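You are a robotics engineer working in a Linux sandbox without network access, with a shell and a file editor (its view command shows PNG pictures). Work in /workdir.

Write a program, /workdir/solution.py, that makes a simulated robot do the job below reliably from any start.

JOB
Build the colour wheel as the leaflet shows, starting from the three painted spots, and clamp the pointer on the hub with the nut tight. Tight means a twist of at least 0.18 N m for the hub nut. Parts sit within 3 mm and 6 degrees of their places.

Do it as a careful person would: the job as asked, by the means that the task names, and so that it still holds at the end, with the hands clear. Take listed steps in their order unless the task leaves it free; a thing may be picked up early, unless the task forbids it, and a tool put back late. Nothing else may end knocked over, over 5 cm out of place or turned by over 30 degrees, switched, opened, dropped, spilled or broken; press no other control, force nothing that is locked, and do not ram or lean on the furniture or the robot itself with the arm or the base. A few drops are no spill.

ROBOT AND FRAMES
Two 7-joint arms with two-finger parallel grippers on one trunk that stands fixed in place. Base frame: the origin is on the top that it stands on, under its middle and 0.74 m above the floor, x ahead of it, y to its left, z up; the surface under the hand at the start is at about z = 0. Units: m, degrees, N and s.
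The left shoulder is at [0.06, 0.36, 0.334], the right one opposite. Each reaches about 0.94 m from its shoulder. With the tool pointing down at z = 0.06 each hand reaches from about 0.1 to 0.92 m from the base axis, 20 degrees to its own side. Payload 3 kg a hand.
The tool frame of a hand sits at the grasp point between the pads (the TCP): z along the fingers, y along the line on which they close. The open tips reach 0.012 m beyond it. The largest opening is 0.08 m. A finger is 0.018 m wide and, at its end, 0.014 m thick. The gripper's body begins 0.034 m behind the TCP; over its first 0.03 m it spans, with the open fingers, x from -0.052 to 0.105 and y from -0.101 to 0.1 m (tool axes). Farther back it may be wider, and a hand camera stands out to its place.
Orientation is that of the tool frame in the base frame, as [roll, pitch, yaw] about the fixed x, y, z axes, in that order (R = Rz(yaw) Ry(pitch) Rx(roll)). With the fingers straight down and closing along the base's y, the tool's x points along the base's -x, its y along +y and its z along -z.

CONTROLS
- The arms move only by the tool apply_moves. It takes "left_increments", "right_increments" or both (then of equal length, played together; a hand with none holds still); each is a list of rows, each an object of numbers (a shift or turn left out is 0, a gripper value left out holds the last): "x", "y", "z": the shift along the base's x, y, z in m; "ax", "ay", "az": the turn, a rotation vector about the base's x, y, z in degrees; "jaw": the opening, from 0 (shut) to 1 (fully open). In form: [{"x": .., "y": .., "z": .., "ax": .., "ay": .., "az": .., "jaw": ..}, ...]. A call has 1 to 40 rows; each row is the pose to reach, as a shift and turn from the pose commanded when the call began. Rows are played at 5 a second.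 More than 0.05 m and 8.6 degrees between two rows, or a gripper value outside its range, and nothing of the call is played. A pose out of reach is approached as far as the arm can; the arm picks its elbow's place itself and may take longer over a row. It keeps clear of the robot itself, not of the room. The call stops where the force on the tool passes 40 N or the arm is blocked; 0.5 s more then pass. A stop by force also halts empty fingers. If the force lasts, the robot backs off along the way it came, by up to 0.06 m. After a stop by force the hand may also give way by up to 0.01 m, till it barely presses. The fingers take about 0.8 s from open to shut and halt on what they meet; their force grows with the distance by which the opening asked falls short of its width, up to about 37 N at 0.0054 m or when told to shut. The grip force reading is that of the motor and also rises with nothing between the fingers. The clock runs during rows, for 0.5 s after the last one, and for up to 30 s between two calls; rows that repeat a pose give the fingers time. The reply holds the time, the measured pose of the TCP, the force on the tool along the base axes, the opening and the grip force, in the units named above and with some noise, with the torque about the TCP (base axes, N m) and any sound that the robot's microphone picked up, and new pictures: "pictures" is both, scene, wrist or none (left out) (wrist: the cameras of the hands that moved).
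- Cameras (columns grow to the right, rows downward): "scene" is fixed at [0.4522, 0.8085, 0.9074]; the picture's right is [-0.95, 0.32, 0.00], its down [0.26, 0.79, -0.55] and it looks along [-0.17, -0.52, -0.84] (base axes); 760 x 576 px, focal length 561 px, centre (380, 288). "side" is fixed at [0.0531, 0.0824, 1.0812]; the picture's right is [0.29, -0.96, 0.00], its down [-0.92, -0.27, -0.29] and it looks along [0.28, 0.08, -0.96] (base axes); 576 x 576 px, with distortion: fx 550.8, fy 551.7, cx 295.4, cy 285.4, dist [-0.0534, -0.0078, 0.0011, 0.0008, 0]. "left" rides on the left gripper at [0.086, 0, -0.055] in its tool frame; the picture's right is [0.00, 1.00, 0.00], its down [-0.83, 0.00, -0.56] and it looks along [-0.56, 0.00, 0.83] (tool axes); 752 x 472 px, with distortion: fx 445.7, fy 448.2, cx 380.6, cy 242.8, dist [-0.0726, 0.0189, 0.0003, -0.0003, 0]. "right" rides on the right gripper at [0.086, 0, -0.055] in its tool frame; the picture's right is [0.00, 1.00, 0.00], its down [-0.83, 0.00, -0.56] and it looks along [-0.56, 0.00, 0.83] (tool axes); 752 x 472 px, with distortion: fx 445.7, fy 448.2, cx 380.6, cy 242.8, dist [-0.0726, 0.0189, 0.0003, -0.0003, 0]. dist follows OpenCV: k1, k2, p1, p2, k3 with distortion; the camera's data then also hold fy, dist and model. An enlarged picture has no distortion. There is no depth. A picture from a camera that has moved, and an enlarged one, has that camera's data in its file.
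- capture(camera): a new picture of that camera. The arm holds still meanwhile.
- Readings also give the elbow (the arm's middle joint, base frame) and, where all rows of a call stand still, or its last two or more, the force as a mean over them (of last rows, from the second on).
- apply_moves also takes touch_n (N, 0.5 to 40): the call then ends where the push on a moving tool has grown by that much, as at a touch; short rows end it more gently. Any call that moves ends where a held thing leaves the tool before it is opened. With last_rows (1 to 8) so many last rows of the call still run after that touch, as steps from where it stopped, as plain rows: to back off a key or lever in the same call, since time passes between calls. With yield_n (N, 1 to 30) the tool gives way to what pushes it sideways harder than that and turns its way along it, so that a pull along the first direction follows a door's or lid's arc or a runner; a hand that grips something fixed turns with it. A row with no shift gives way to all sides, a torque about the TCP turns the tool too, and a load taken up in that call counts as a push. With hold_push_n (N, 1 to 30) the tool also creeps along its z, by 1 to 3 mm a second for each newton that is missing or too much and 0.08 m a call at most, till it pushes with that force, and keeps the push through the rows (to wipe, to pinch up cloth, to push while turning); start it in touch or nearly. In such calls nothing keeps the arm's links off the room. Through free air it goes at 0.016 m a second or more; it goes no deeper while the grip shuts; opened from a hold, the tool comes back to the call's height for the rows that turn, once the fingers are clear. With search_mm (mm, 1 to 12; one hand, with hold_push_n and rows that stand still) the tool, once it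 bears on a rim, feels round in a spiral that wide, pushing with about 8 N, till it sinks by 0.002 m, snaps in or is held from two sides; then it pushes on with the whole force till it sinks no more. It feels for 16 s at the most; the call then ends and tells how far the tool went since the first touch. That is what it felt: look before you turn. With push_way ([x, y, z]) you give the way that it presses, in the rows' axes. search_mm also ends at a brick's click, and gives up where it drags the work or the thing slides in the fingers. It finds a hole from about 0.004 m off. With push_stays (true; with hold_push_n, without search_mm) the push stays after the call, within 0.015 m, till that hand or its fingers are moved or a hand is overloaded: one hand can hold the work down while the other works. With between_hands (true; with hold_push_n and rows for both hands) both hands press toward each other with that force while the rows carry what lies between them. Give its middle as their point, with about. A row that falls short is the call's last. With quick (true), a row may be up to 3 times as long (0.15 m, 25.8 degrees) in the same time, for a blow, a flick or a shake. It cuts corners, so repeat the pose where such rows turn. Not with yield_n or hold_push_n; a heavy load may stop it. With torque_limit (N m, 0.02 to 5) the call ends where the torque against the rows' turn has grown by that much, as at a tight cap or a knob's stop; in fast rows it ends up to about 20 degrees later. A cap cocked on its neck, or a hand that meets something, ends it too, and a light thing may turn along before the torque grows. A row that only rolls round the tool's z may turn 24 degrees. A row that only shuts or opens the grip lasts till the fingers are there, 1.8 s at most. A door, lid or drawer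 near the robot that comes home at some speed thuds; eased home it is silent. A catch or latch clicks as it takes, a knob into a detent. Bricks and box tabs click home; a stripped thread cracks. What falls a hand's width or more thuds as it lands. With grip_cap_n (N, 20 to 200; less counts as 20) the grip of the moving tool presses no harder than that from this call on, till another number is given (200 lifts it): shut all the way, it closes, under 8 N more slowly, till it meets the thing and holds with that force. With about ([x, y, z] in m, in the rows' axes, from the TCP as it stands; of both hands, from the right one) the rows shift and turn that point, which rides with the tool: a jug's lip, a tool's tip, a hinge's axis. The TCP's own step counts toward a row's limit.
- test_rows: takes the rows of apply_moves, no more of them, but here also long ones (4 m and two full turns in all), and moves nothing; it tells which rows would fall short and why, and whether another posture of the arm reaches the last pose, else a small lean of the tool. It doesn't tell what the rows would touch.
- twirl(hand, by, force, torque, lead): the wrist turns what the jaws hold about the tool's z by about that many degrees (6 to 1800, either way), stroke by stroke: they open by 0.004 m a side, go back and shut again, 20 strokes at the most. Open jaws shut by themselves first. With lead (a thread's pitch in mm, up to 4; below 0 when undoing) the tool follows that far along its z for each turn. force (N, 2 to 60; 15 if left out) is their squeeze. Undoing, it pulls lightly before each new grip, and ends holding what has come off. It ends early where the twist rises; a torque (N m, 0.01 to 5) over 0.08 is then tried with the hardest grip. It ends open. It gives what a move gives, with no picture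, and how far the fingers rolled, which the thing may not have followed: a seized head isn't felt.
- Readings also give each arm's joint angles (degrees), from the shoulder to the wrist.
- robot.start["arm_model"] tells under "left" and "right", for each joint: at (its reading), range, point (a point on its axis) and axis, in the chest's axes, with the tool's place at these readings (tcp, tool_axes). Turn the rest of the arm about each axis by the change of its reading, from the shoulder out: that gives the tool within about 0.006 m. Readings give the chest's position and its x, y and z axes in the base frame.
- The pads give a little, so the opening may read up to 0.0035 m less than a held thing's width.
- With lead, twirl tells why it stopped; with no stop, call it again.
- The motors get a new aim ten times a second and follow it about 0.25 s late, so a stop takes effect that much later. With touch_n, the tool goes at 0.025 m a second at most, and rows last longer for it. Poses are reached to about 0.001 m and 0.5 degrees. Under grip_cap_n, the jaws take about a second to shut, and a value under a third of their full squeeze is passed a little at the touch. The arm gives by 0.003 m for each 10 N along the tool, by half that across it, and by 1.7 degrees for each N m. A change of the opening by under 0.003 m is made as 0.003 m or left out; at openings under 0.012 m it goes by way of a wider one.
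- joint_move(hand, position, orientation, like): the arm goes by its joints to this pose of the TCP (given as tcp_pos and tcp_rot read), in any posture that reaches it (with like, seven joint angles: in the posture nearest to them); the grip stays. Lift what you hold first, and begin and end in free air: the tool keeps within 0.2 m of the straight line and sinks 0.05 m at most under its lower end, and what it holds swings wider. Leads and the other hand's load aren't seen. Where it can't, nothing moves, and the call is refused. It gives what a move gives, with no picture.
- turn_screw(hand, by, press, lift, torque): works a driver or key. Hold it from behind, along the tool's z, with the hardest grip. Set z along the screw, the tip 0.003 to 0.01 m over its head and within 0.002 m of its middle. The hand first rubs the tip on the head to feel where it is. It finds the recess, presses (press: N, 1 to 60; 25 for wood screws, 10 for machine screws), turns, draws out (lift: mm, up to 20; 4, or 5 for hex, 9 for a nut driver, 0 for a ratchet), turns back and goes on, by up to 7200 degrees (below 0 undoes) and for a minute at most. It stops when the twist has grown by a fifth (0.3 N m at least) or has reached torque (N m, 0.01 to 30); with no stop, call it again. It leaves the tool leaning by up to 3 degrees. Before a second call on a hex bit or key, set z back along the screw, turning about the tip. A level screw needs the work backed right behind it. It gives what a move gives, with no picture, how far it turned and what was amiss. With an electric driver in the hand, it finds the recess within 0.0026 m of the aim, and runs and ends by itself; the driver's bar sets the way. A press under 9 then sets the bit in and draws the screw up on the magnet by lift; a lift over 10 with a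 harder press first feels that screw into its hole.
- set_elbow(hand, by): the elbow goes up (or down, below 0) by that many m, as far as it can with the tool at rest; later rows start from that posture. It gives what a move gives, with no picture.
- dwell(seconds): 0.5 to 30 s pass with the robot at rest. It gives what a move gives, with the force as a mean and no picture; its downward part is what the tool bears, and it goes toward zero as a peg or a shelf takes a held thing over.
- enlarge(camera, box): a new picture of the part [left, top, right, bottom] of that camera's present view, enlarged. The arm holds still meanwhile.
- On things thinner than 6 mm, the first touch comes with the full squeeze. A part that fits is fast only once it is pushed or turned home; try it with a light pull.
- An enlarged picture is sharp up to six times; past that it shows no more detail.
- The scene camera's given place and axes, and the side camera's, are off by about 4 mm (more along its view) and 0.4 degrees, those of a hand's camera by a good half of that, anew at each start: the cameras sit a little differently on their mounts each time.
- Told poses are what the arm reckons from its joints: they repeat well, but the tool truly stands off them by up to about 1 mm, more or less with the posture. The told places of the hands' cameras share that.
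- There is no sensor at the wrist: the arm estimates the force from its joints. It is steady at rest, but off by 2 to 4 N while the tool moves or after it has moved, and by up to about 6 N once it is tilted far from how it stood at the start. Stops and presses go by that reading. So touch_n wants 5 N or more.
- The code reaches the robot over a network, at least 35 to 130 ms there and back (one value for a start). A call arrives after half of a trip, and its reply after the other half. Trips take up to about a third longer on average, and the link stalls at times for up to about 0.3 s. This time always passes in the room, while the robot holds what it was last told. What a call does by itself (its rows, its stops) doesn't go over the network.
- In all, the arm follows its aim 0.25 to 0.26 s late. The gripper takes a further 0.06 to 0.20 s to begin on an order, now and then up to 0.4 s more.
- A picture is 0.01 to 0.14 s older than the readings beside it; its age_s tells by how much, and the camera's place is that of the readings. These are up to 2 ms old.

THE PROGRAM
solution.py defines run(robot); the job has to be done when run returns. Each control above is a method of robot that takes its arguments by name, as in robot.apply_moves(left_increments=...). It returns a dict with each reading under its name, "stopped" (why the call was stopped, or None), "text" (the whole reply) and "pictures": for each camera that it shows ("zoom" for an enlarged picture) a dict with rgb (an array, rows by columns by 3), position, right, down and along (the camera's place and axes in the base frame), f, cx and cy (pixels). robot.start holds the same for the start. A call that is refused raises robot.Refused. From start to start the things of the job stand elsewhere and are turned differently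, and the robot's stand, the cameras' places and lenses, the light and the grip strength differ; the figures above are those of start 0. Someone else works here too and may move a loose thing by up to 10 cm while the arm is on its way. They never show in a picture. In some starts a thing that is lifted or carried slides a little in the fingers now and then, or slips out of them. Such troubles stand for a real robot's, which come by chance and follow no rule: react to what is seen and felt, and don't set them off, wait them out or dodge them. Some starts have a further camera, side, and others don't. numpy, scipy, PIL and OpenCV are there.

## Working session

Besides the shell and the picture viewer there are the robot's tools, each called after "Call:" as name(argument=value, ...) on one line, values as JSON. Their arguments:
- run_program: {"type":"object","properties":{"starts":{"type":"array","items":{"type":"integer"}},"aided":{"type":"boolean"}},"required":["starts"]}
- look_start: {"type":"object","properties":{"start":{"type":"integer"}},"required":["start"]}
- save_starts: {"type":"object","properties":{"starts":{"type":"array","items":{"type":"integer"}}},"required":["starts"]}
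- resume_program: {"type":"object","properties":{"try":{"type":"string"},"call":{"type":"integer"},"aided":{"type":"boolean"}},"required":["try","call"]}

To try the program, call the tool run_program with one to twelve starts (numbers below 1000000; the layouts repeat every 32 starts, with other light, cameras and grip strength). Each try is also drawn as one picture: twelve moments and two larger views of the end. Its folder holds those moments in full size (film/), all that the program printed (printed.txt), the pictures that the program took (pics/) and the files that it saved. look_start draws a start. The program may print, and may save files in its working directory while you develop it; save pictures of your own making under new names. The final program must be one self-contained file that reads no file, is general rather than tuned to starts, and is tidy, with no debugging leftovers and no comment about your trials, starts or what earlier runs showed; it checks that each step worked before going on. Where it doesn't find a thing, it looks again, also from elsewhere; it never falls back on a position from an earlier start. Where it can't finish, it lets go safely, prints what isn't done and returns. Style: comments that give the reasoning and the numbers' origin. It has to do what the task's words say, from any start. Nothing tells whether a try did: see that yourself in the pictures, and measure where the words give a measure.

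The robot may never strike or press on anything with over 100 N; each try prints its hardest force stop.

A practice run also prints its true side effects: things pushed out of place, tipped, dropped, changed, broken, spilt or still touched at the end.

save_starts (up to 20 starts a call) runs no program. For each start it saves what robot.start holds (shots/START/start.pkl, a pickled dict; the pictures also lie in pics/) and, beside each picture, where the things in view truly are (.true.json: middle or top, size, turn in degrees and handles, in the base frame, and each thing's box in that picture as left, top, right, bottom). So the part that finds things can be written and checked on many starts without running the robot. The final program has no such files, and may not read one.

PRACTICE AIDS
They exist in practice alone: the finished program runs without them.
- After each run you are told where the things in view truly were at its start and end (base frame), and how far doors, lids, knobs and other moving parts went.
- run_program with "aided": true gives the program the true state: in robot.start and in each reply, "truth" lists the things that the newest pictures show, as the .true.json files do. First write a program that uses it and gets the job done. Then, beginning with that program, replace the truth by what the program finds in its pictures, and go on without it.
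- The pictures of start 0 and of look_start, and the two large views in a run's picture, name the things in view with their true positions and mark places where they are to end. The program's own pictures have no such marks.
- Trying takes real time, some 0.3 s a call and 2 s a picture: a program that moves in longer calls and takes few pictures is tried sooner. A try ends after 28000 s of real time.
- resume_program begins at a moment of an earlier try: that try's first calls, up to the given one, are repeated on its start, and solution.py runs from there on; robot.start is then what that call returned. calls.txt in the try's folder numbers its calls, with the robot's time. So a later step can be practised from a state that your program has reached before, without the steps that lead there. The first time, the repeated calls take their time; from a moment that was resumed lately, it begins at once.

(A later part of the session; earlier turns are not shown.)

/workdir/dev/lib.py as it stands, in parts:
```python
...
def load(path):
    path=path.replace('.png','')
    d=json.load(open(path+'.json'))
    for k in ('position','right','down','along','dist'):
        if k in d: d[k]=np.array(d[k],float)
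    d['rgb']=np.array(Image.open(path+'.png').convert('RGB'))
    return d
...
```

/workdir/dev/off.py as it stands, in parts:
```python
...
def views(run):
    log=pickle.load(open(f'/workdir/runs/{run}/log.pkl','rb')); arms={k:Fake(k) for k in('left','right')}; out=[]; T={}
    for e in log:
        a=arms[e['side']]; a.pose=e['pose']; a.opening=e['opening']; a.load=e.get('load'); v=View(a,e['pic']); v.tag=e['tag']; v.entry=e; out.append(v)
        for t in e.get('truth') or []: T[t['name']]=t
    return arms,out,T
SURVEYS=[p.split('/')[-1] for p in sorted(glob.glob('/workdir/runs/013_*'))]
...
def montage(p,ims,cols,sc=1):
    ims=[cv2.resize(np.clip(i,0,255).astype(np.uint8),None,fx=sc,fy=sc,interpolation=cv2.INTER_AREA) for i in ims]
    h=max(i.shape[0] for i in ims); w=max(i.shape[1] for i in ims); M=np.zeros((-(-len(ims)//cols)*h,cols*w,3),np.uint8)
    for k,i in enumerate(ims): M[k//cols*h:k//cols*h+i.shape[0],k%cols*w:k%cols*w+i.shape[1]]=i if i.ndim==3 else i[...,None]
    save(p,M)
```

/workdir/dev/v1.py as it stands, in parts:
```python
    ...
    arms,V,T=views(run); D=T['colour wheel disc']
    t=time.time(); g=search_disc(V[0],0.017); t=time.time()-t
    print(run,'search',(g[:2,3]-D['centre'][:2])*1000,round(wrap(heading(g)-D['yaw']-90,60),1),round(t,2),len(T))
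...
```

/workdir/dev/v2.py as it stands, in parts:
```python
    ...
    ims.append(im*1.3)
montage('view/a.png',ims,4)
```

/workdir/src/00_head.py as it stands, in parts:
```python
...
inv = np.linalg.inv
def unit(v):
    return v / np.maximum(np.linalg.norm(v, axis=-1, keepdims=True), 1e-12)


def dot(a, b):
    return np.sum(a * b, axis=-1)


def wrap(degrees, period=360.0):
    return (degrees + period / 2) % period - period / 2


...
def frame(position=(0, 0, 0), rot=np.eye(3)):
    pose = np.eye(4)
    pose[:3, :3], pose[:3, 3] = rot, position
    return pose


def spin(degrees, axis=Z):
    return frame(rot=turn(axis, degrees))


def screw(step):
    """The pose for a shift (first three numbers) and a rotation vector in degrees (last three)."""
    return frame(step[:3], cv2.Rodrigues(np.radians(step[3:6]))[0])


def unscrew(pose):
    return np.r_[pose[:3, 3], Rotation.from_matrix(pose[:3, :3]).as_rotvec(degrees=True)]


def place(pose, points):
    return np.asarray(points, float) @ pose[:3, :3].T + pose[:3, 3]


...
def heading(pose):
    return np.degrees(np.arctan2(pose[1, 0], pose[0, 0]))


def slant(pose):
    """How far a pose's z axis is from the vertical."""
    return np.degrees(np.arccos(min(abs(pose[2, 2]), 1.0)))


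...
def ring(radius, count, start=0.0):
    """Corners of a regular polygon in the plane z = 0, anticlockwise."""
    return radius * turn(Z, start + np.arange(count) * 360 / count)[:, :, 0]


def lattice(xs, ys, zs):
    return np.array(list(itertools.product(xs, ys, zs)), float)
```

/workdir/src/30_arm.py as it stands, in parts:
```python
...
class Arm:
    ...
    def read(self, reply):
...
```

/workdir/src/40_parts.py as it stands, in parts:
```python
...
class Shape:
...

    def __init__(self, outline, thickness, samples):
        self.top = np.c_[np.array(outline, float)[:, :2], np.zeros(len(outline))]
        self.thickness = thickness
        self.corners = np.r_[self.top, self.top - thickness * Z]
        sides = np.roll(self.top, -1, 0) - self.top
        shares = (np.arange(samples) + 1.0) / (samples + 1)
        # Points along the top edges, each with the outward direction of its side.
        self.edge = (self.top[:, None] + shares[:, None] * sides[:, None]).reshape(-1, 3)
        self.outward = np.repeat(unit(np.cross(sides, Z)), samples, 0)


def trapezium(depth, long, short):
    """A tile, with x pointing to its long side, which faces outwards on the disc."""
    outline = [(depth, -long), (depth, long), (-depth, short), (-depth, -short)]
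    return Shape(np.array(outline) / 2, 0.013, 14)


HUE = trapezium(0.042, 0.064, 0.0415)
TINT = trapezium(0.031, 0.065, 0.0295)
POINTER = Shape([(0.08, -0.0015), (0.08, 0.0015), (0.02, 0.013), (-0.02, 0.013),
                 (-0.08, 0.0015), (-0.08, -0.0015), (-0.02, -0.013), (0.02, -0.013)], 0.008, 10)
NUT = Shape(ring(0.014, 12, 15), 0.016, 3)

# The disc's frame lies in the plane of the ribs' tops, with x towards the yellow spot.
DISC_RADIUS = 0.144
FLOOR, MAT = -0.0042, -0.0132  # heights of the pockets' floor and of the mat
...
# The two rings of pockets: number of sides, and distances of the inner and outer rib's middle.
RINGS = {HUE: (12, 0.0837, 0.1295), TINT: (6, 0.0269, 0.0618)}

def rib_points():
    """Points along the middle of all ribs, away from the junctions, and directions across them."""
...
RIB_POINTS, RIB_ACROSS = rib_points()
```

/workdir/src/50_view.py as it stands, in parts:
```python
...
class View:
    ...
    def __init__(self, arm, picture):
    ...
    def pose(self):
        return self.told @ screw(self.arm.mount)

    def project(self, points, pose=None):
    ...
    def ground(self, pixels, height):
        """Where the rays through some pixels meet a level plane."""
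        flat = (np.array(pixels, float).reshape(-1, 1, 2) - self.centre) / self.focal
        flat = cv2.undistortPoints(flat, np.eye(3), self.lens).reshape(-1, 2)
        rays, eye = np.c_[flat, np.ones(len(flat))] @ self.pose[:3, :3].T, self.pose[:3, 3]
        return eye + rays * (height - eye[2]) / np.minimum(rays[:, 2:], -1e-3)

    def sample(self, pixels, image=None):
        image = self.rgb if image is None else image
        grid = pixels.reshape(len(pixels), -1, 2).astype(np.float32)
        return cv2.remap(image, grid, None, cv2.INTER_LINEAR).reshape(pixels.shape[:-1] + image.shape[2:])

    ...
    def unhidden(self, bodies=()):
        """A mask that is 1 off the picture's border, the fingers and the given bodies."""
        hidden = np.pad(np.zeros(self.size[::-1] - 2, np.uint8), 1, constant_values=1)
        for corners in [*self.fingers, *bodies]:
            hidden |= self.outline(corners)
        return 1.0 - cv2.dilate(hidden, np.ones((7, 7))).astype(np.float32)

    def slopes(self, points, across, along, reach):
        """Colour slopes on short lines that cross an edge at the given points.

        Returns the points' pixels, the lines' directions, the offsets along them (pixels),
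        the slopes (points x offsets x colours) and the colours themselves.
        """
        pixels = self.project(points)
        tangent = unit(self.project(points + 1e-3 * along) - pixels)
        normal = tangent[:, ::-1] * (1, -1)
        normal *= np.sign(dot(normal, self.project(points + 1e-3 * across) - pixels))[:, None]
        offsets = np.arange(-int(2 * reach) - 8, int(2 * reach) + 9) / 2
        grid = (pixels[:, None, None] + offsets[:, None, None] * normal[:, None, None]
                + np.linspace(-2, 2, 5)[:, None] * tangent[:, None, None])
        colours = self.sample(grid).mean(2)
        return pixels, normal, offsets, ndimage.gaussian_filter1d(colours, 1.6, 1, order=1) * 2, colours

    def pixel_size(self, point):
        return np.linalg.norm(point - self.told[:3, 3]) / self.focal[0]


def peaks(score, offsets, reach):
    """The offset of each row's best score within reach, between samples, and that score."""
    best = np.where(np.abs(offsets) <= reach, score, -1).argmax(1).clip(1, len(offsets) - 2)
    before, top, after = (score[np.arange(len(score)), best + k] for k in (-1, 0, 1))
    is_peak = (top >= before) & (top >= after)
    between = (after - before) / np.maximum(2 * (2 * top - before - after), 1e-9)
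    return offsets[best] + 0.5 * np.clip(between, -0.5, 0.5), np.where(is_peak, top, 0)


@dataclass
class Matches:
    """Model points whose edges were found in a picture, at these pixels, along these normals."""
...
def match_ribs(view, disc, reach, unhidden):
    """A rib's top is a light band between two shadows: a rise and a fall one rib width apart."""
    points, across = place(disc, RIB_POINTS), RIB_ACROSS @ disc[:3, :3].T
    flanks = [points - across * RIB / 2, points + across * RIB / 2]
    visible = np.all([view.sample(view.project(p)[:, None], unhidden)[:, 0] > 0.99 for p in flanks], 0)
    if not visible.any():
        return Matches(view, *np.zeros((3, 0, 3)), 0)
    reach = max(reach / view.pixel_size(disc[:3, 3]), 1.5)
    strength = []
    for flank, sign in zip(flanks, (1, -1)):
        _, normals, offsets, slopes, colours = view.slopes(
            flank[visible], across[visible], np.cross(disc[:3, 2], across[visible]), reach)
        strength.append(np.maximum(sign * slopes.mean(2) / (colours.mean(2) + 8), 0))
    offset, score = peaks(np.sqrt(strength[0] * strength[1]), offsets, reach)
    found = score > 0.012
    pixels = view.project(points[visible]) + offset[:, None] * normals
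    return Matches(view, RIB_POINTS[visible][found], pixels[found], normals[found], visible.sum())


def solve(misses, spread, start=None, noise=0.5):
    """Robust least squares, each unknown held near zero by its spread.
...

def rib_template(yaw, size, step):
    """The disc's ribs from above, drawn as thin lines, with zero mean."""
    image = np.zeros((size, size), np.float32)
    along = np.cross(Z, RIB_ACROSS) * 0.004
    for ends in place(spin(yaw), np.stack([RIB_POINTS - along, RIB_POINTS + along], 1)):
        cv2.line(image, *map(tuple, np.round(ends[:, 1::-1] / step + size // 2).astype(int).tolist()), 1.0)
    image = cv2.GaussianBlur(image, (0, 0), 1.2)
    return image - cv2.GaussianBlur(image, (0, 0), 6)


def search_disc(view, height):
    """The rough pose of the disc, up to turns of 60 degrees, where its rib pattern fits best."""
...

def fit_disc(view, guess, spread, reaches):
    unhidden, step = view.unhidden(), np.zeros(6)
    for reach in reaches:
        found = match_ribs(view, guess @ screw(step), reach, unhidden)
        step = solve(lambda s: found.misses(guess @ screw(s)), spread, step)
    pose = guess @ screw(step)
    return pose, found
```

```bash
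cd /workdir && cat > dev/v3.py <<'E'
exec(open('/workdir/dev/off.py').read())
cal=pickle.load(open('/workdir/dev/cal.pkl','rb'))
R0=dict(RINGS); base=RIB_POINTS.copy()
def pts(d):
    RINGS[HUE]=(12,R0[HUE][1]+d[0],R0[HUE][2]+d[1]); RINGS[TINT]=(6,R0[TINT][1]+d[2],R0[TINT][2]+d[3]); return rib_points()[0]
B=np.stack([(pts(e*1e-3)-base)/1e-3 for e in np.eye(4)],-1); pts(np.zeros(4))
out=[]
for run in SURVEYS:
    arms,V,T=views(run)
    for side,a in arms.items():
        a.mount,g=cal[run,side]
        M=[match_ribs(v,g,0.0015,v.unhidden()) for v in V if v.arm is a and v.tag in('disc','first','survey','leaflet')]
        M=[m for m in M if len(m.points)>60]
        I=[np.linalg.norm(m.points[:,None]-base,axis=2).argmin(1) for m in M]
        def misses(x):
            r=[]
            for k,(m,i) in enumerate(zip(M,I)):
                m.points=base[i]+B[i]@x[12:16]
                r.append(m.misses(frame(x[16+3*k:19+3*k])@g@screw(x[:6]),m.view.told@screw(a.mount+x[6:12])))
            return np.concatenate(r)
        x=solve(misses,[.005,.005,.005,.1,.1,2]+[.005]*3+[.3]*3+[.002]*4+[.0003]*(3*len(M)),noise=0.2)
        out.append(np.r_[x[12:16]*1000,(g@screw(x[:6]))[2,3]*1000,(a.mount+x[6:12])[:3]*1000,np.median(abs(misses(x)))*1.48])
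out=np.array(out); print(out.mean(0)); print(out.std(0))
# colours
C={}
for run in SURVEYS:
    arms,V,T=views(run)
    for side,a in arms.items():
        a.mount,g=cal[run,side]; W=[]
        for v in V:
            if v.arm is a and v.tag=='disc':
                px=v.project(place(g,ring(0.137,60)))[:,None]; ok=v.sample(px,v.unhidden())[:,0]>.99
                W.append(np.median(v.sample(px)[ok,0],0))
        w=np.mean(W,0); print(run,side,w, end=' | ')
        for v in V:
            if v.arm is not a: continue
            for n,t in T.items():
                if 'tile' not in n: continue
                sh=HUE if 'hue' in n else TINT
                P=place(frame((*t['centre'][:2],0.017))@spin(t['yaw']+90),sh.edge-0.004*sh.outward)
                px=v.project(P)[:,None]
                if (v.sample(px,v.unhidden())>.99).all(): C.setdefault(n[:-5],[]).append(np.median(v.sample(px)[:,0],0)/w*w.mean())
            px=v.project(g[:3,3]+lattice((-.1,0,.1),(-.165,.165),[-.013]))[:,None]; ok=v.sample(px,v.unhidden())[:,0]>.99
            C.setdefault('mat',[]).extend(v.sample(px,cv2.blur(v.rgb,(5,5)))[ok,0]/w*w.mean())
    print()
for n,c in C.items():
    c=np.array(c); a=(2*c[:,0]-c[:,1]-c[:,2])/2; b=(c[:,1]-c[:,2])*.866; h=np.degrees(np.arctan2(b,a)); h=wrap(h-np.median(h))+np.median(h); s=np.hypot(a,b)/c.max(1)
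    print(f'{n:18s}',len(c),np.median(c,0).round(),'hue',np.percentile(h,[2,50,98]).round(),'sat',np.percentile(s,[2,50,98]),'max',np.percentile(c.max(1),[2,50,98]).round())
E
python3 dev/v3.py
```

```text
[ 0.31  0.5   0.09  0.21 17.57  0.12  0.83  1.24  0.14]
[0.06 0.08 0.02 0.04 0.51 1.07 1.17 3.21 0.01]
013_start1 left [111.4  105.33  97.72] | 013_start1 right [95.22 91.71 84.32] | 
013_start10 left [140.28 131.19 125.51] | 013_start10 right [ 97.7  104.03 106.26] | 
013_start13 left [106.48 103.69 102.58] | 013_start13 right [68.81 70.51 71.75] | 
013_start20 left [68.76 65.5  60.05] | 013_start20 right [78.79 79.48 75.32] | 
013_start23 left [97.44 94.38 89.27] | 013_start23 right [87.24 91.29 89.38] | 
013_start25 left [129.44 122.93 112.5 ] | 013_start25 right [98.88 98.45 96.16] | 
013_start26 left [80.4  76.99 74.22] | 013_start26 right [106.53 103.48  99.69] | 
013_start8 left [144.73 149.72 157.71] | 013_start8 right [ 97.98 102.9  110.99] | 
peach tint         26 [194. 149. 115.] hue [22. 26. 36.] sat [0.25 0.36 0.42] max [136. 194. 247.]
lilac tint         21 [163. 139. 205.] hue [-104. -100.  -96.] sat [0.25 0.28 0.3 ] max [136. 205. 267.]
sky tint           30 [139. 180. 232.] hue [-153. -145. -143.] sat [0.29 0.37 0.39] max [191. 232. 272.]
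mint tint          47 [ 92. 134. 102.] hue [122. 135. 143.] sat [0.25 0.28 0.3 ] max [102. 134. 191.]
yellow hue         33 [148. 127.  27.] hue [49. 51. 55.] sat [0.63 0.75 0.82] max [110. 148. 211.]
yellow orange hue  28 [156. 105.  36.] hue [33. 37. 40.] sat [0.57 0.68 0.76] max [130. 156. 228.]
orange hue         20 [198. 102.  41.] hue [17. 20. 25.] sat [0.45 0.7  0.76] max [132. 198. 250.]
violet hue         12 [ 62.  34. 107.] hue [-100.  -98.  -95.] sat [0.51 0.58 0.6 ] max [ 63. 107. 166.]
blue violet hue    17 [42. 40. 92.] hue [-119. -117. -113.] sat [0.38 0.55 0.63] max [ 71.  92. 171.]
mat                392 [137. 121.  95.] hue [ 33.  37. 108.] sat [0.18 0.27 0.68] max [ 43. 140. 234.]
rose tint          27 [153.  87. 100.] hue [-18. -12.  -7.] sat [0.33 0.4  0.41] max [125. 153. 217.]
red orange hue     16 [150.  53.  41.] hue [4. 6. 8.] sat [0.63 0.7  0.77] max [133. 150. 220.]
red violet hue     34 [90. 28. 63.] hue [-37. -34. -29.] sat [0.55 0.59 0.64] max [ 67.  90. 119.]
primrose tint      21 [170. 167. 119.] hue [52. 55. 58.] sat [0.27 0.31 0.34] max [136. 170. 211.]
blue hue           12 [ 41.  74. 160.] hue [-137. -136. -135.] sat [0.64 0.68 0.71] max [121. 160. 194.]
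red hue            34 [160.  39.  46.] hue [-3. -3. -2.] sat [0.59 0.74 0.79] max [ 93. 160. 209.]
blue green hue     1 [ 79. 144. 159.] hue [-170. -170. -170.] sat [0.46 0.46 0.46] max [159. 159. 159.]
```

```bash
cd /workdir && python3 - <<'E'
p='src/40_parts.py'; s=open(p).read()
s=s.replace("{HUE: (12, 0.0837, 0.1295), TINT: (6, 0.0269, 0.0618)}","{HUE: (12, 0.084, 0.13), TINT: (6, 0.027, 0.062)}")
s=s.replace("trapezium(0.042, 0.064, 0.0415)","trapezium(0.042, 0.0645, 0.042)").replace("trapezium(0.031, 0.065, 0.0295)","trapezium(0.031, 0.0647, 0.0289)")
s=s.replace("def __init__(self, outline, thickness, samples):","def __init__(self, outline, thickness, period, spacing=0.003):")
s=s.replace('''        shares = (np.arange(samples) + 1.0) / (samples + 1)
        # Points along the top edges, each with the outward direction of its side.
        self.edge = (self.top[:, None] + shares[:, None] * sides[:, None]).reshape(-1, 3)
        self.outward = np.repeat(unit(np.cross(sides, Z)), samples, 0)
''','''        counts = np.maximum(np.linalg.norm(sides, axis=1) / spacing - 1, 0).round().astype(int)
        # Points along the top edges, each with the outward direction of its side.
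        self.edge = np.concatenate([np.linspace(corner, corner + side, count + 2)[1:-1]
                                    for corner, side, count in zip(self.top, sides, counts)])
        self.outward = np.repeat(unit(np.cross(sides, Z)), counts, 0)
''').replace("        self.thickness = thickness\n","        self.thickness = thickness\n        self.period = period  # it looks the same after this turn\n")
s=s.replace("/ 2, 0.013, 14)","/ 2, 0.013, 360)").replace("], 0.008, 10)","], 0.008, 180)").replace("0.016, 3)","0.016, 30, 0.0018)")
s+='''# Each part's shape and the hue angle (degrees) and saturation of its top under white light.
PARTS = {
    "yellow": (HUE, 51, 0.75), "yellow-orange": (HUE, 37, 0.68), "orange": (HUE, 20, 0.70),
    "red-orange": (HUE, 6, 0.70), "red": (HUE, -3, 0.74), "red-violet": (HUE, -34, 0.59),
    "violet": (HUE, -98, 0.58), "blue-violet": (HUE, -117, 0.55), "blue": (HUE, -136, 0.68),
    "blue-green": (HUE, -175, 0.6), "green": (HUE, 135, 0.6), "yellow-green": (HUE, 80, 0.6),
    "primrose": (TINT, 55, 0.31), "peach": (TINT, 26, 0.36), "rose": (TINT, -12, 0.40),
    "lilac": (TINT, -100, 0.28), "sky": (TINT, -145, 0.37), "mint": (TINT, 135, 0.28),
    "pointer": (POINTER, 0, 0.0), "nut": (NUT, 40, 0.7)}


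'''
open(p,'w').write(s)

p='src/50_view.py'; s=open(p).read()
a=s.index('def rib_template'); b=s.index('def fit_disc')
s=s[:a]+'''def match_edges(view, shape, pose, reach, unhidden, with_foot=True):
    """Find a part's top edges, and the lower edges of the sides that face the camera."""
    facing = dot(shape.outward, place(inv(pose), view.pose[:3, 3]) - shape.edge) > 0.02
    facing &= with_foot
    points = np.r_[shape.edge, shape.edge[facing] - shape.thickness * Z]
    outward = np.r_[shape.outward, shape.outward[facing]] @ pose[:3, :3].T
    visible = view.shows(place(pose, points), unhidden)
    if not visible.any():
        return Matches(view, *np.zeros((3, 0, 3)), 0)
    points, outward = points[visible], outward[visible]
    reach = max(reach / view.pixel_size(pose[:3, 3]), 1.5)
    pixels, normals, offsets, slopes, colours = view.slopes(
        place(pose, points), outward, np.cross(pose[:3, 2], outward), reach)
    strength = np.linalg.norm(slopes, axis=2) / (colours.max(2) + 10)
    # A top edge has the top's colour just inside it; a lower edge has a darker side there.
    top = view.colour(shape, pose, unhidden)
    unlike = np.linalg.norm(np.roll(colours, 5, 1) - top, axis=2) / (top.max() + 10)
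    like = np.exp(-(unlike / 0.3) ** 2)
    strength *= np.where(points[:, 2:] == 0, 0.15 + 0.85 * like, 1 - 0.7 * like)
    offset, score = peaks(strength * np.exp(-0.5 * (offsets / reach) ** 2), offsets, reach)
    found = score > 0.012
    pixels = pixels + offset[:, None] * normals
    return Matches(view, points[found], pixels[found], normals[found], len(points))


def search(view, edge, across, period, height, least):
    """Level poses at which the model's edges lie on edges of the picture; the best come first.

    The picture is redrawn as seen from above. Edge directions are compared as doubled angles,
    so it does not matter which side of an edge is the lighter one.
    """
    step, radius = 0.0015, np.linalg.norm(edge, axis=1).max()
    middle = view.ground(view.centre, height)[0]
    span = np.arange(-1, 1, step / min(np.linalg.norm(middle - view.pose[:3, 3]) * 1.1, 0.4))
    span = np.arange(len(span)) * step - len(span) // 2 * step
    pixels = view.project(middle + lattice(span, span, [0]).reshape(len(span), len(span), 3))
    above = view.sample(pixels, cv2.GaussianBlur(view.rgb, (0, 0), 0.4 * step / view.pixel_size(middle)))
    dx, dy = np.gradient(above, axis=(0, 1))
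    doubled = ((dx + 1j * dy) ** 2).sum(2) / (above.max(2) + 10) ** 2
    doubled *= view.sample(pixels, view.unhidden()) / (np.abs(doubled) + 0.004)
    field = cv2.GaussianBlur(np.dstack([doubled.real, doubled.imag]).astype(np.float32), (0, 0), 0.8)
    half = int(radius / step) + 2
    field = np.pad(field, ((half, half), (half, half), (0, 0)))
    yaws = np.linspace(0, period, int(np.radians(period) * radius / 0.0035) + 1, endpoint=False)
    best, best_yaw = np.zeros((2, len(span), len(span)), np.float32)
    for yaw in yaws:
        template = np.zeros((2 * half + 1, 2 * half + 1, 2), np.float32)
        cells = np.round(place(spin(yaw), edge)[:, :2] / step).astype(int) + half
        angle = 2 * (np.arctan2(across[:, 1], across[:, 0]) + np.radians(yaw))
        np.add.at(template, tuple(cells.T), np.c_[np.cos(angle), np.sin(angle)] / len(edge))
        score = cv2.matchTemplate(field, template, cv2.TM_CCORR)
        best_yaw[score > best] = yaw
        best = np.maximum(best, score)
    spots = np.argwhere((best == ndimage.maximum_filter(best, 7)) & (best > least))
    return [frame(middle + (span[i], span[j], 0)) @ spin(best_yaw[i, j])
            for i, j in sorted(spots, key=lambda spot: -best[tuple(spot)])]


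def fit_part(views, shape, guess, spread, reaches=(0.004, 0.002, 0.001)):
    """Refine a part's pose; also gives the share of its visible edges that the pictures confirm."""
    masks, step = [view.unhidden() for view in views], np.zeros(6)
    for reach in reaches:
        found = [match_edges(view, shape, guess @ screw(step), reach, mask)
                 for view, mask in zip(views, masks)]
        if sum(len(m.points) for m in found) < 10:
            return guess, 0.0
        def misses(s):
            return np.concatenate([m.misses(guess @ screw(s)) for m in found if len(m.points)])
        step = solve(misses, spread, step)
    return guess @ screw(step), np.sum(np.abs(misses(step)) < 1) / sum(m.sought for m in found)


'''+s[b:]
s=s.replace('''    def slopes(self''','''    def shows(self, points, unhidden):
        return self.sample(self.project(points)[:, None], unhidden)[:, 0] > 0.99

    def colour(self, shape, pose, unhidden):
        """The colour of a part's top, taken near its edge, where there is no lettering."""
        points = place(pose, shape.edge - 0.003 * shape.outward)
        points = points[self.shows(points, unhidden)]
        return np.median(self.sample(self.project(points)[:, None]), (0, 1)) if len(points) else np.zeros(3)

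    def slopes(self''')
s=s.replace("visible = np.all([view.sample(view.project(p)[:, None], unhidden)[:, 0] > 0.99 for p in flanks], 0)","visible = view.shows(flanks[0], unhidden) & view.shows(flanks[1], unhidden)")
s+='''def chroma(rgb):
    """A colour as a complex number: its angle is the hue, its length the saturation."""
    return rgb @ np.exp(2j * np.pi / 3 * np.arange(3)) / (rgb.max(-1) + 1e-3)


'''
open(p,'w').write(s)
p='dev/v1.py'; s=open(p).read()
s=s.replace("search_disc(V[0],0.017)","search(V[0],RIB_POINTS,RIB_ACROSS,60,0.0176,0.1)[0]")
open(p,'w').write(s)
E
python3 dev/v1.py | grep -v right | cut -c1-150
cat > dev/v4.py <<'E'
exec(open('/workdir/dev/off.py').read())
cal=pickle.load(open('/workdir/dev/cal.pkl','rb'))
E=[];F=[];ims=[]
for run in SURVEYS:
    arms,V,T=views(run)
    for side,a in arms.items(): a.mount,g=cal[run,side]
    for v in V:
        if v.tag not in ('survey','close'): continue
        t0=time.time(); im=np.ascontiguousarray(v.rgb*1.3); un=v.unhidden(); got=set()
        for sh in (HUE,TINT,POINTER,NUT):
            c=search(v,sh.edge,sh.outward,sh.period,0.0174 if sh in(HUE,TINT) else 0.02,0.4)
            for p in c[:25]:
                p,q=fit_part([v],sh,p,(.003,.003,.002,4,4,5))
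                mid=place(p,[0,0,-.0065]); col=chroma(v.colour(sh,p,un))
                m=[(n,t) for n,t in T.items() if 'tile' in n and np.linalg.norm(mid[:2]-t['centre'][:2])<.006 and (sh is HUE and 'hue' in n or sh is TINT and 'tint' in n) and abs(wrap(heading(p)-t['yaw']-90))<15]
                if m:
                    n,t=m[0]
                    if n not in got: E.append([v.tag=='close',*(mid-t['centre'])*1000,wrap(heading(p)-t['yaw']-90),slant(p)-t['tilt'],q])
                    got.add(n)
                if q>0.6:
                    cv2.polylines(im,[(v.project(place(p,sh.top))*16).astype(np.int32)],True,(0,255,0) if m else (255,0,255),1,cv2.LINE_AA,4)
                    cv2.putText(im,f'{q:.2f}',tuple(v.project(mid).astype(int).tolist()),0,.5,(255,255,255),1)
        for n,t in T.items():
            if 'tile' in n and n not in got:
                sh=HUE if 'hue' in n else TINT
                if v.shows(place(frame((*t['centre'][:2],.017))@spin(t['yaw']+90),sh.edge),un).mean()>.8: print('missed',run,v.tag,n)
        F.append(time.time()-t0); ims.append(im)
E=np.array(E)
for c in (0,1):
    e=E[E[:,0]==c,1:]; print(len(e),'mean',e.mean(0),'sd',e.std(0),'max',abs(e).max(0),'q',np.percentile(e[:,-1],[0,5,50]))
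print(np.mean(F)); montage('view/a.png',ims[::5][:12],4,0.62)
E
python3 dev/v4.py
```

```text
013_start1 search [-2.23  1.43] 0.0 1.01 16
   left n [321, 127, 130, 324, 303, 306, 179] disc [0.09 0.26 0.32] [-0.04  0.12] 0.06 mount [-0.41  2.6   0.34] [-0.02 -0.09 -0.01] px 0.13 fk [0.21 
013_start10 search [-2.28  0.03] 0.0 0.94 16
   left n [317, 127, 128, 324, 297, 308, 309, 173] disc [ 0.03 -0.27  0.01] [0.05 0.05] -0.07 mount [-0.53  2.79  3.98] [-0.1   0.02  0.07] px 0.14 fk
013_start13 search [3.08 2.16] 0.0 0.86 16
   left n [316, 136, 139, 324, 305, 314, 317, 185] disc [0.64 0.17 1.21] [0.02 0.06] 0.06 mount [ 1.42  0.58 -7.43] [ 0.09 -0.11  0.61] px 0.13 fk [0.
013_start20 search [1.62 0.07] 0.0 0.98 16
   left n [307, 158, 126, 322, 180] disc [0.36 0.23 0.18] [-0.05 -0.03] -0.01 mount [-0.06 -0.04  1.46] [0.07 0.05 0.11] px 0.16 fk [0.14 0.25 0.27]
013_start23 search [1.54 0.01] 0.0 0.9 16
   left n [314, 156, 134, 324, 314, 315, 180] disc [-1.03 -0.13  0.11] [-0.03  0.11] 0.06 mount [ 0.75  0.38 -0.3 ] [ 0.23 -0.1   0.06] px 0.14 fk [0.
013_start25 search [ 1.76 -0.3 ] 0.0 0.95 16
   left n [322, 125, 129, 324, 294, 305, 311, 180] disc [-0.41 -1.1  -0.01] [0.01 0.05] -0.12 mount [-1.54  0.47  2.09] [ 0.1   0.1  -0.21] px 0.14 fk
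013_start26 search [ 1.29 -4.68] -0.5 0.98 17
   left n [315, 161, 130, 324, 176] disc [ 0.95 -2.85 -0.31] [-0.06  0.  ] 0.19 mount [-0.83  1.32 -1.62] [ 0.08  0.21 -0.18] px 0.14 fk [0.05 0.13 0.
013_start8 search [-1.14 -1.72] 1.5 0.92 16
   left n [310, 142, 123, 324, 176] disc [ 0.48 -2.72  0.5 ] [-0.   -0.01] 0.38 mount [0.5  1.78 3.5 ] [-0.23 -0.16  0.07] px 0.13 fk [0.15 0.28 0.26]
202 mean [ 0.33 -0.5   0.22 -0.06  2.64  0.99] sd [1.02 1.39 2.5  0.57 2.58 0.02] max [ 4.21  5.45  8.71  5.45 17.11  1.  ] q [0.79 0.97 1.  ]
83 mean [-0.19 -0.09 -1.56  0.03  0.92  0.97] sd [1.74 2.15 1.39 0.67 1.08 0.05] max [4.63 5.21 4.32 3.13 4.83 1.  ] q [0.65 0.89 1.  ]
3.754226203759511
```

View /workdir/view/a.png

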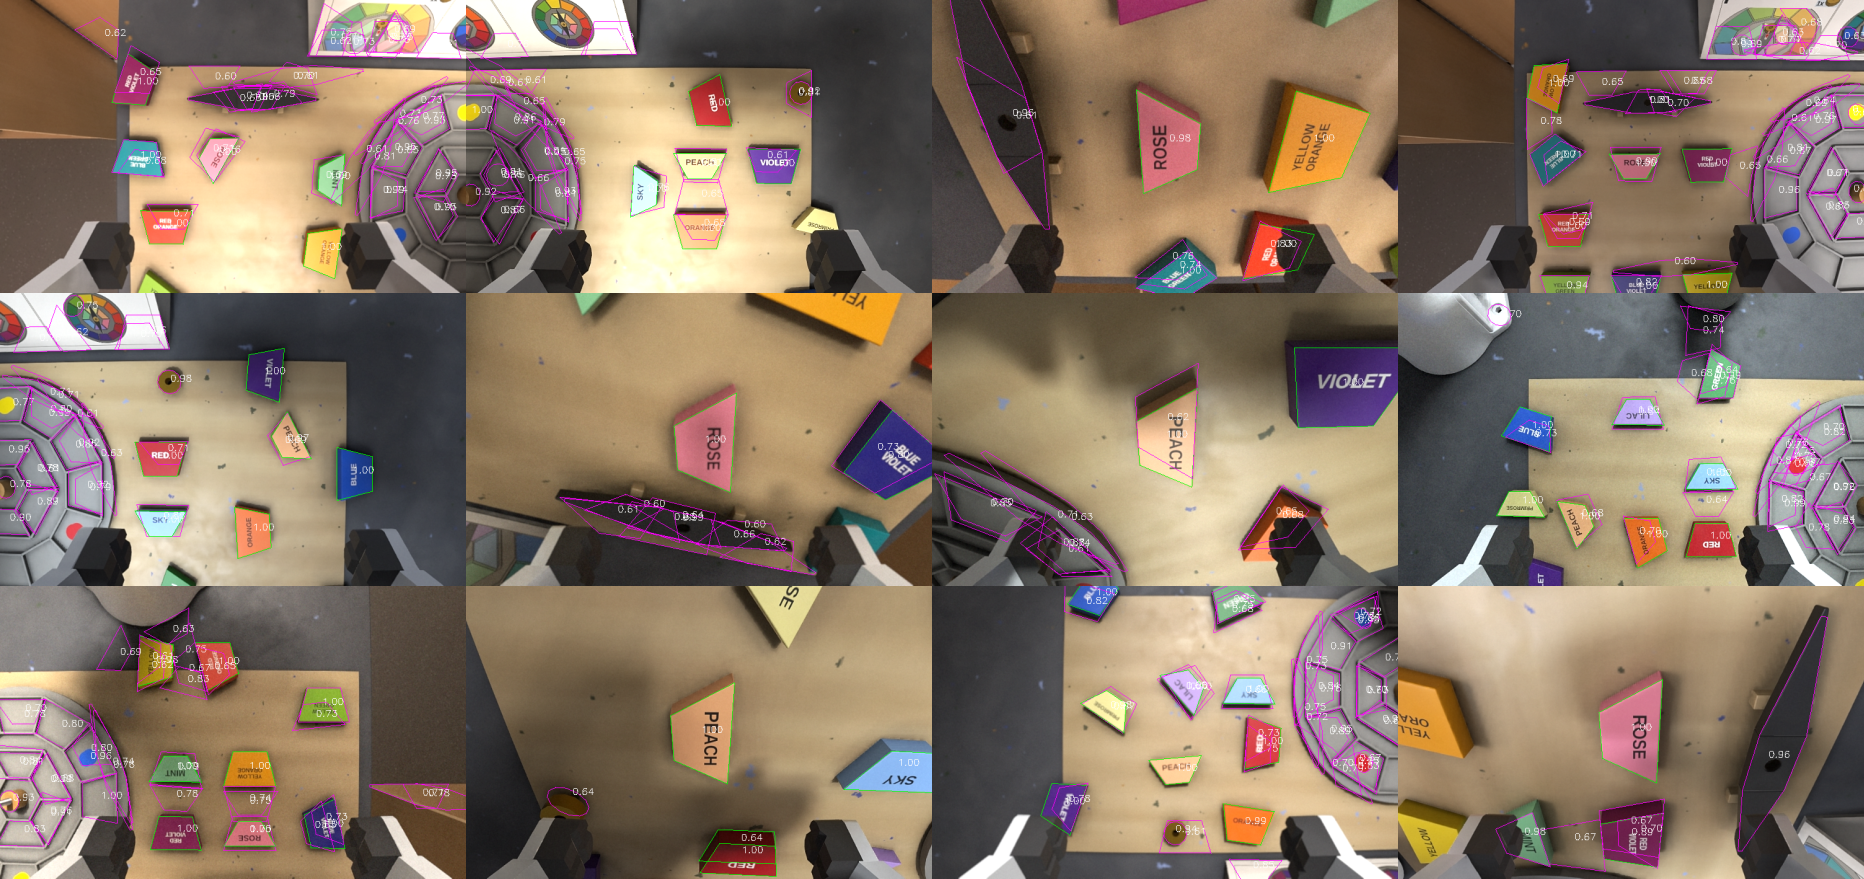

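```bash
cd /workdir && python3 - <<'E'
p='src/50_view.py'; s=open(p).read()
a=s.index('def peaks('); b=s.index('@dataclass\nclass Matches')
s=s[:a]+'''def peaks(strength, weight, offsets, reach):
    """In each row the peak within reach that the weights favour: its offset and its strength."""
    before, top, after = strength[:, :-2], strength[:, 1:-1], strength[:, 2:]
    score = np.where((top >= before) & (top > after), (strength * weight)[:, 1:-1], 0)
    score *= np.abs(offsets[1:-1]) <= reach
    exact = offsets[1:-1] + 0.25 * (after - before) / np.maximum(2 * top - before - after, 1e-9)
    best = np.arange(len(score)), score.argmax(1)
    return exact[best], score[best]


'''+s[b:]
s=s.replace('''        strength.append(np.maximum(sign * slopes.mean(2) / (colours.mean(2) + 8), 0))
    offset, score = peaks(np.sqrt(strength[0] * strength[1]), offsets, reach)
    found = score > 0.012
    pixels = view.project(points[visible]) + offset[:, None] * normals''','''        strength.append(np.maximum(sign * slopes.mean(2) / (colours.mean((1, 2))[:, None] + 8), 0))
    offset, score = peaks(np.sqrt(strength[0] * strength[1]), 1.0, offsets, reach)
    found = score > 0.012
    pixels = view.project(points[visible]) + offset[:, None] * normals''')
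s=s.replace('''    strength = np.linalg.norm(slopes, axis=2) / (colours.max(2) + 10)
''','''    strength = np.linalg.norm(slopes, axis=2) / (colours.max((1, 2))[:, None] + 10)
''').replace('''    strength *= np.where(points[:, 2:] == 0, 0.15 + 0.85 * like, 1 - 0.7 * like)
    offset, score = peaks(strength * np.exp(-0.5 * (offsets / reach) ** 2), offsets, reach)
    found = score > 0.012''','''    weight = np.where(points[:, 2:] == 0, 0.15 + 0.85 * like, 1 - 0.7 * like)
    offset, score = peaks(strength, weight * np.exp(-0.5 * (offsets / reach) ** 2), offsets, reach)
    found = score > 0.01''')
s=s.replace('''    span = np.arange(-1, 1, step / min(np.linalg.norm(middle - view.pose[:3, 3]) * 1.1, 0.4))
    span = np.arange(len(span)) * step - len(span) // 2 * step
''','''    count = int(min(1.1 * np.linalg.norm(middle - view.pose[:3, 3]), 0.4) / step)
    span = np.arange(-count, count + 1) * step
''')
s+='''def find_leaflet(views, disc):
    """The pose of the leaning sheet, or None: origin mid-way along its lower edge, z up the sheet.

    Its white margin is lighter than the table and the mat. The lower edge gives distance and
    turn, then the two side edges give the sideways place and the lean.
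    """
    masks = [view.unhidden() for view in views]
    lights = [np.log(cv2.blur(view.rgb.min(2), (3, 3)) + 8) for view in views]

    def best(poses, inner, outer):
        poses = np.array(poses)
        total = count = 0
        for view, mask, light in zip(views, masks, lights):
            a, b = (view.project(p @ poses[:, :3, :3].transpose(0, 2, 1) + poses[:, None, :3, 3])
                    for p in (inner, outer))
            seen = view.sample(a, mask) * view.sample(b, mask) > 0.99
            total = total + (seen * np.clip(view.sample(a, light) - view.sample(b, light), -0.6, 0.6)).sum(1)
            count = count + seen.sum(1)
        score = total / (count + 5)
        return poses[score > score.max() - 0.01].mean(0), score.max()

    along, up = np.linspace(-0.18, 0.18, 25), np.linspace(0.01, 0.12, 12)
    foot, first = best([frame((disc[0, 3] + x, disc[1, 3], disc[2, 3] + MAT)) @ spin(yaw)
                        for x in np.arange(DISC_RADIUS, 0.35, 0.002) for yaw in np.arange(-15, 15.1, 0.5)],
                       lattice([0.002], along, [0.003]), lattice([-0.003], along, [0]))
    half = LEAFLET[0] / 2
    pose, second = best([foot @ frame(y * Y) @ spin(lean, Y)
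                         for y in np.arange(-0.15, 0.15, 0.002) for lean in range(10, 46)],
                        lattice([0], (0.003 - half, half - 0.003), up),
                        lattice([0], (-0.003 - half, half + 0.003), up))
    print('leaflet', first, second)
    return screw(unscrew(pose)) if min(first, second) > 0.15 else None


'''
open(p,'w').write(s)
p='src/40_parts.py'; s=open(p).read()
s=s.replace("# The disc's frame lies","LEAFLET = 0.42, 0.3  # an A3 sheet\n\n# The disc's frame lies")
open(p,'w').write(s)
E
python3 dev/v1.py > /tmp/v1.txt
cat > dev/v5.py <<'E'
exec(open('/workdir/dev/off.py').read())
cal=pickle.load(open('/workdir/dev/cal.pkl','rb')); ims=[]; D={HUE:[],TINT:[]}
for run in SURVEYS:
    arms,V,T=views(run)
    for side,a in arms.items(): a.mount,g=cal[run,side]
    t=time.time(); p=find_leaflet([v for v in V if v.tag in('first','survey','leaflet')],g)
    print(run,(p[:3,3]-g[:3,3])*1000,round(heading(p),1),round(slant(p),1),round(time.time()-t,1))
    v=[v for v in V if v.tag=='leaflet'][0]; im=np.ascontiguousarray(v.rgb*1.2)
    c=np.array([[0,-.21,.3],[0,-.21,0],[0,.21,0],[0,.21,.3]]); pts=np.concatenate([np.linspace(c[i],c[i+1],20) for i in range(3)])
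    cv2.polylines(im,[(v.project(place(p,pts))*16).astype(np.int32)],False,(255,0,0),1,cv2.LINE_AA,4); ims.append(im[150:])
    for v in V:
        if v.tag!='close': continue
        for n,t in T.items():
            if 'tile' in n and t['tilt']==0:
                sh=HUE if 'hue' in n else TINT; p0=frame((*t['centre'][:2],.017))@spin(t['yaw']+90)
                if v.shows(place(p0,sh.edge),v.unhidden()).mean()>.97:
                    p,q=fit_part([v],sh,p0,(.003,.003,.002,4,4,5)); D[sh].append([*(p[:3,3]-p0[:3,3])*1000,slant(p),q])
for sh in D: e=np.array(D[sh]); print(len(e),e.mean(0),e.std(0),abs(e).max(0))
montage('view/a.png',ims,4,0.62)
E
python3 dev/v5.py
```

```text
leaflet 0.5610389709472656 0.5215474570669779
013_start1 [181.35  -3.33 -13.2 ] 0.3 29.2 0.7
leaflet 0.5610389709472656 0.5375000635782877
013_start10 [169.    -1.25 -13.2 ] 0.0 29.0 0.7
leaflet 0.5610389709472656 0.5333333757188585
013_start13 [179.5   -1.14 -13.2 ] 0.0 29.3 0.7
leaflet 0.5523809402708023 0.5250800062970418
013_start20 [174.8   0.  -13.2] 0.9 29.0 0.6
leaflet 0.5523810008215526 0.5180945047518102
013_start23 [174.68  20.4  -13.2 ] -0.5 29.8 0.7
leaflet 0.5605263459055048 0.5374999841054281
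013_start25 [168.    -1.25 -13.2 ] 0.0 29.0 0.6
leaflet 0.5473684344375342 0.4839344024658203
013_start26 [218.83 -20.   -13.2 ] -0.5 29.0 0.6
leaflet 0.5500000635782878 0.5062500238418579
013_start8 [207.06  -7.2  -13.2 ] 0.5 28.5 0.6
22 [-0.8  -0.43 -1.63  0.45  0.99] [1.95 1.8  0.54 0.24 0.02] [3.88 3.27 3.03 1.   1.  ]
28 [-0.4   0.14 -1.53  1.14  0.96] [1.45 1.56 0.97 1.09 0.07] [2.79 3.74 4.19 4.78 1.  ]
```

View /workdir/view/a.png

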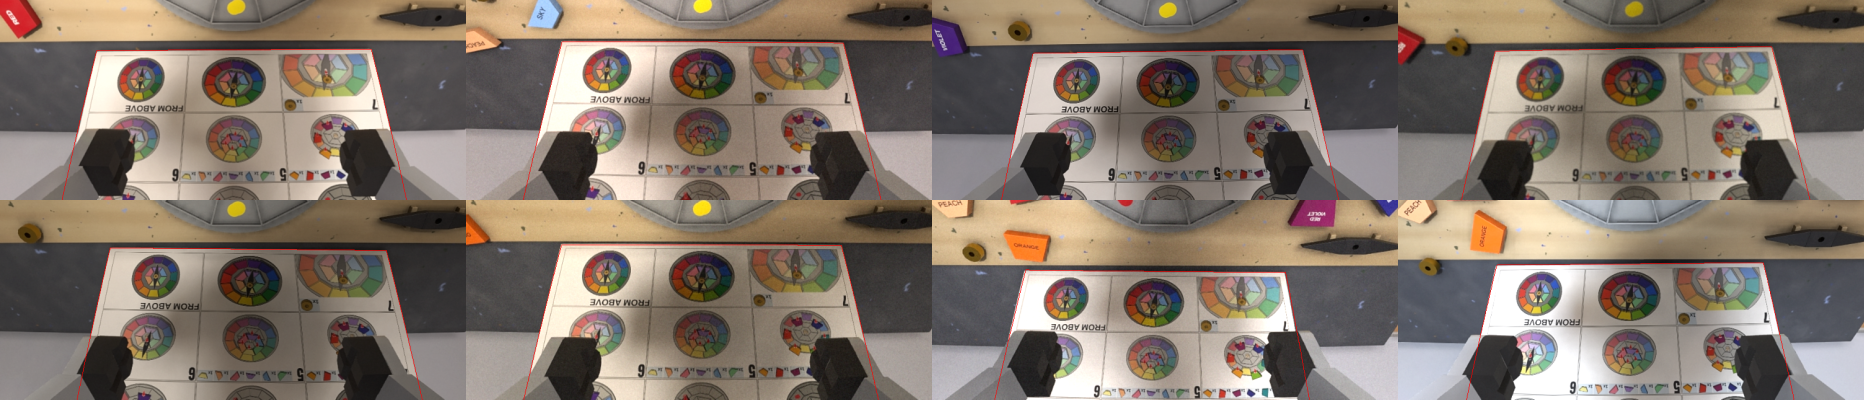

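```bash
cd /workdir && sed -i "/print('leaflet', first, second)/d" src/50_view.py && cat > dev/v6.py <<'E'
exec(open('/workdir/dev/off.py').read())
cal=pickle.load(open('/workdir/dev/cal.pkl','rb')); ims=[]; D=[]
for run in SURVEYS:
    arms,V,T=views(run)
    for side,a in arms.items(): a.mount,g=cal[run,side]
    for v in V:
        if v.tag!='close' or sum(u.tag=='disc' and u.arm is v.arm for u in V)<3: continue
        for n,t in T.items():
            if 'tile' in n and t['tilt']==0:
                sh=HUE if 'hue' in n else TINT; p0=frame((*t['centre'][:2],.017))@spin(t['yaw']+90); un=v.unhidden()
                if v.shows(place(p0,sh.edge),un).mean()>.97:
                    p,q=fit_part([v],sh,p0,(.003,.003,.002,4,4,5))
                    m=match_edges(v,sh,p,0.001,un); top=m.points[:,2]==0
                    idx=np.linalg.norm(m.points[:,None,:2]-sh.edge[:,:2],axis=2).argmin(1); out=sh.outward[idx]; P=m.points.copy()
                    def miss(x):
                        m.points=P-out*np.where(top,x[6],x[7])[:,None]+np.where(top,0,x[8])[:,None]*Z; return m.misses(p0@screw(x[:6]))
                    x=solve(miss,(.003,.003,1e-5,.01,.01,3,.001,1e-5,.003),noise=.3); pp=p0@screw(x[:6])
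                    D.append([sh is HUE,*((pp[:3,3]-p0[:3,3])@v.tool[:3,:3])[:2]*1000,*x[6:]*1000,np.median(abs(miss(x)))*1.48,v.pixel_size(p0[:3,3])*1000])
                    if len(ims)<4 and len(D)%5==0:
                        c=v.project(place(p,sh.top[np.argmin(np.linalg.norm(place(p,sh.top)-v.pose[:3,3],axis=1))])).astype(int); im=cv2.getRectSubPix(v.rgb,(70,70),tuple(map(float,c)))
                        im=cv2.resize(im*1.3,None,fx=6.5,fy=6.5,interpolation=cv2.INTER_NEAREST); 
                        for u in m.pixels: cv2.circle(im,tuple(((u-c+35)*6.5).astype(int).tolist()),2,(0,255,255),-1)
                        ims.append(im)
D=np.array(D)
for h in (0,1): e=D[D[:,0]==h,1:]; print(len(e),e.mean(0),e.std(0))
montage('view/a.png',ims,4)
E
python3 dev/v6.py
```

```text
23 [-0.33  0.23  0.19  0.    0.88  0.21  0.35] [0.9  0.52 0.14 0.   0.92 0.06 0.05]
17 [-0.35  0.1   0.27  0.    0.96  0.18  0.43] [0.95 0.55 0.09 0.   0.3  0.06 0.06]
```

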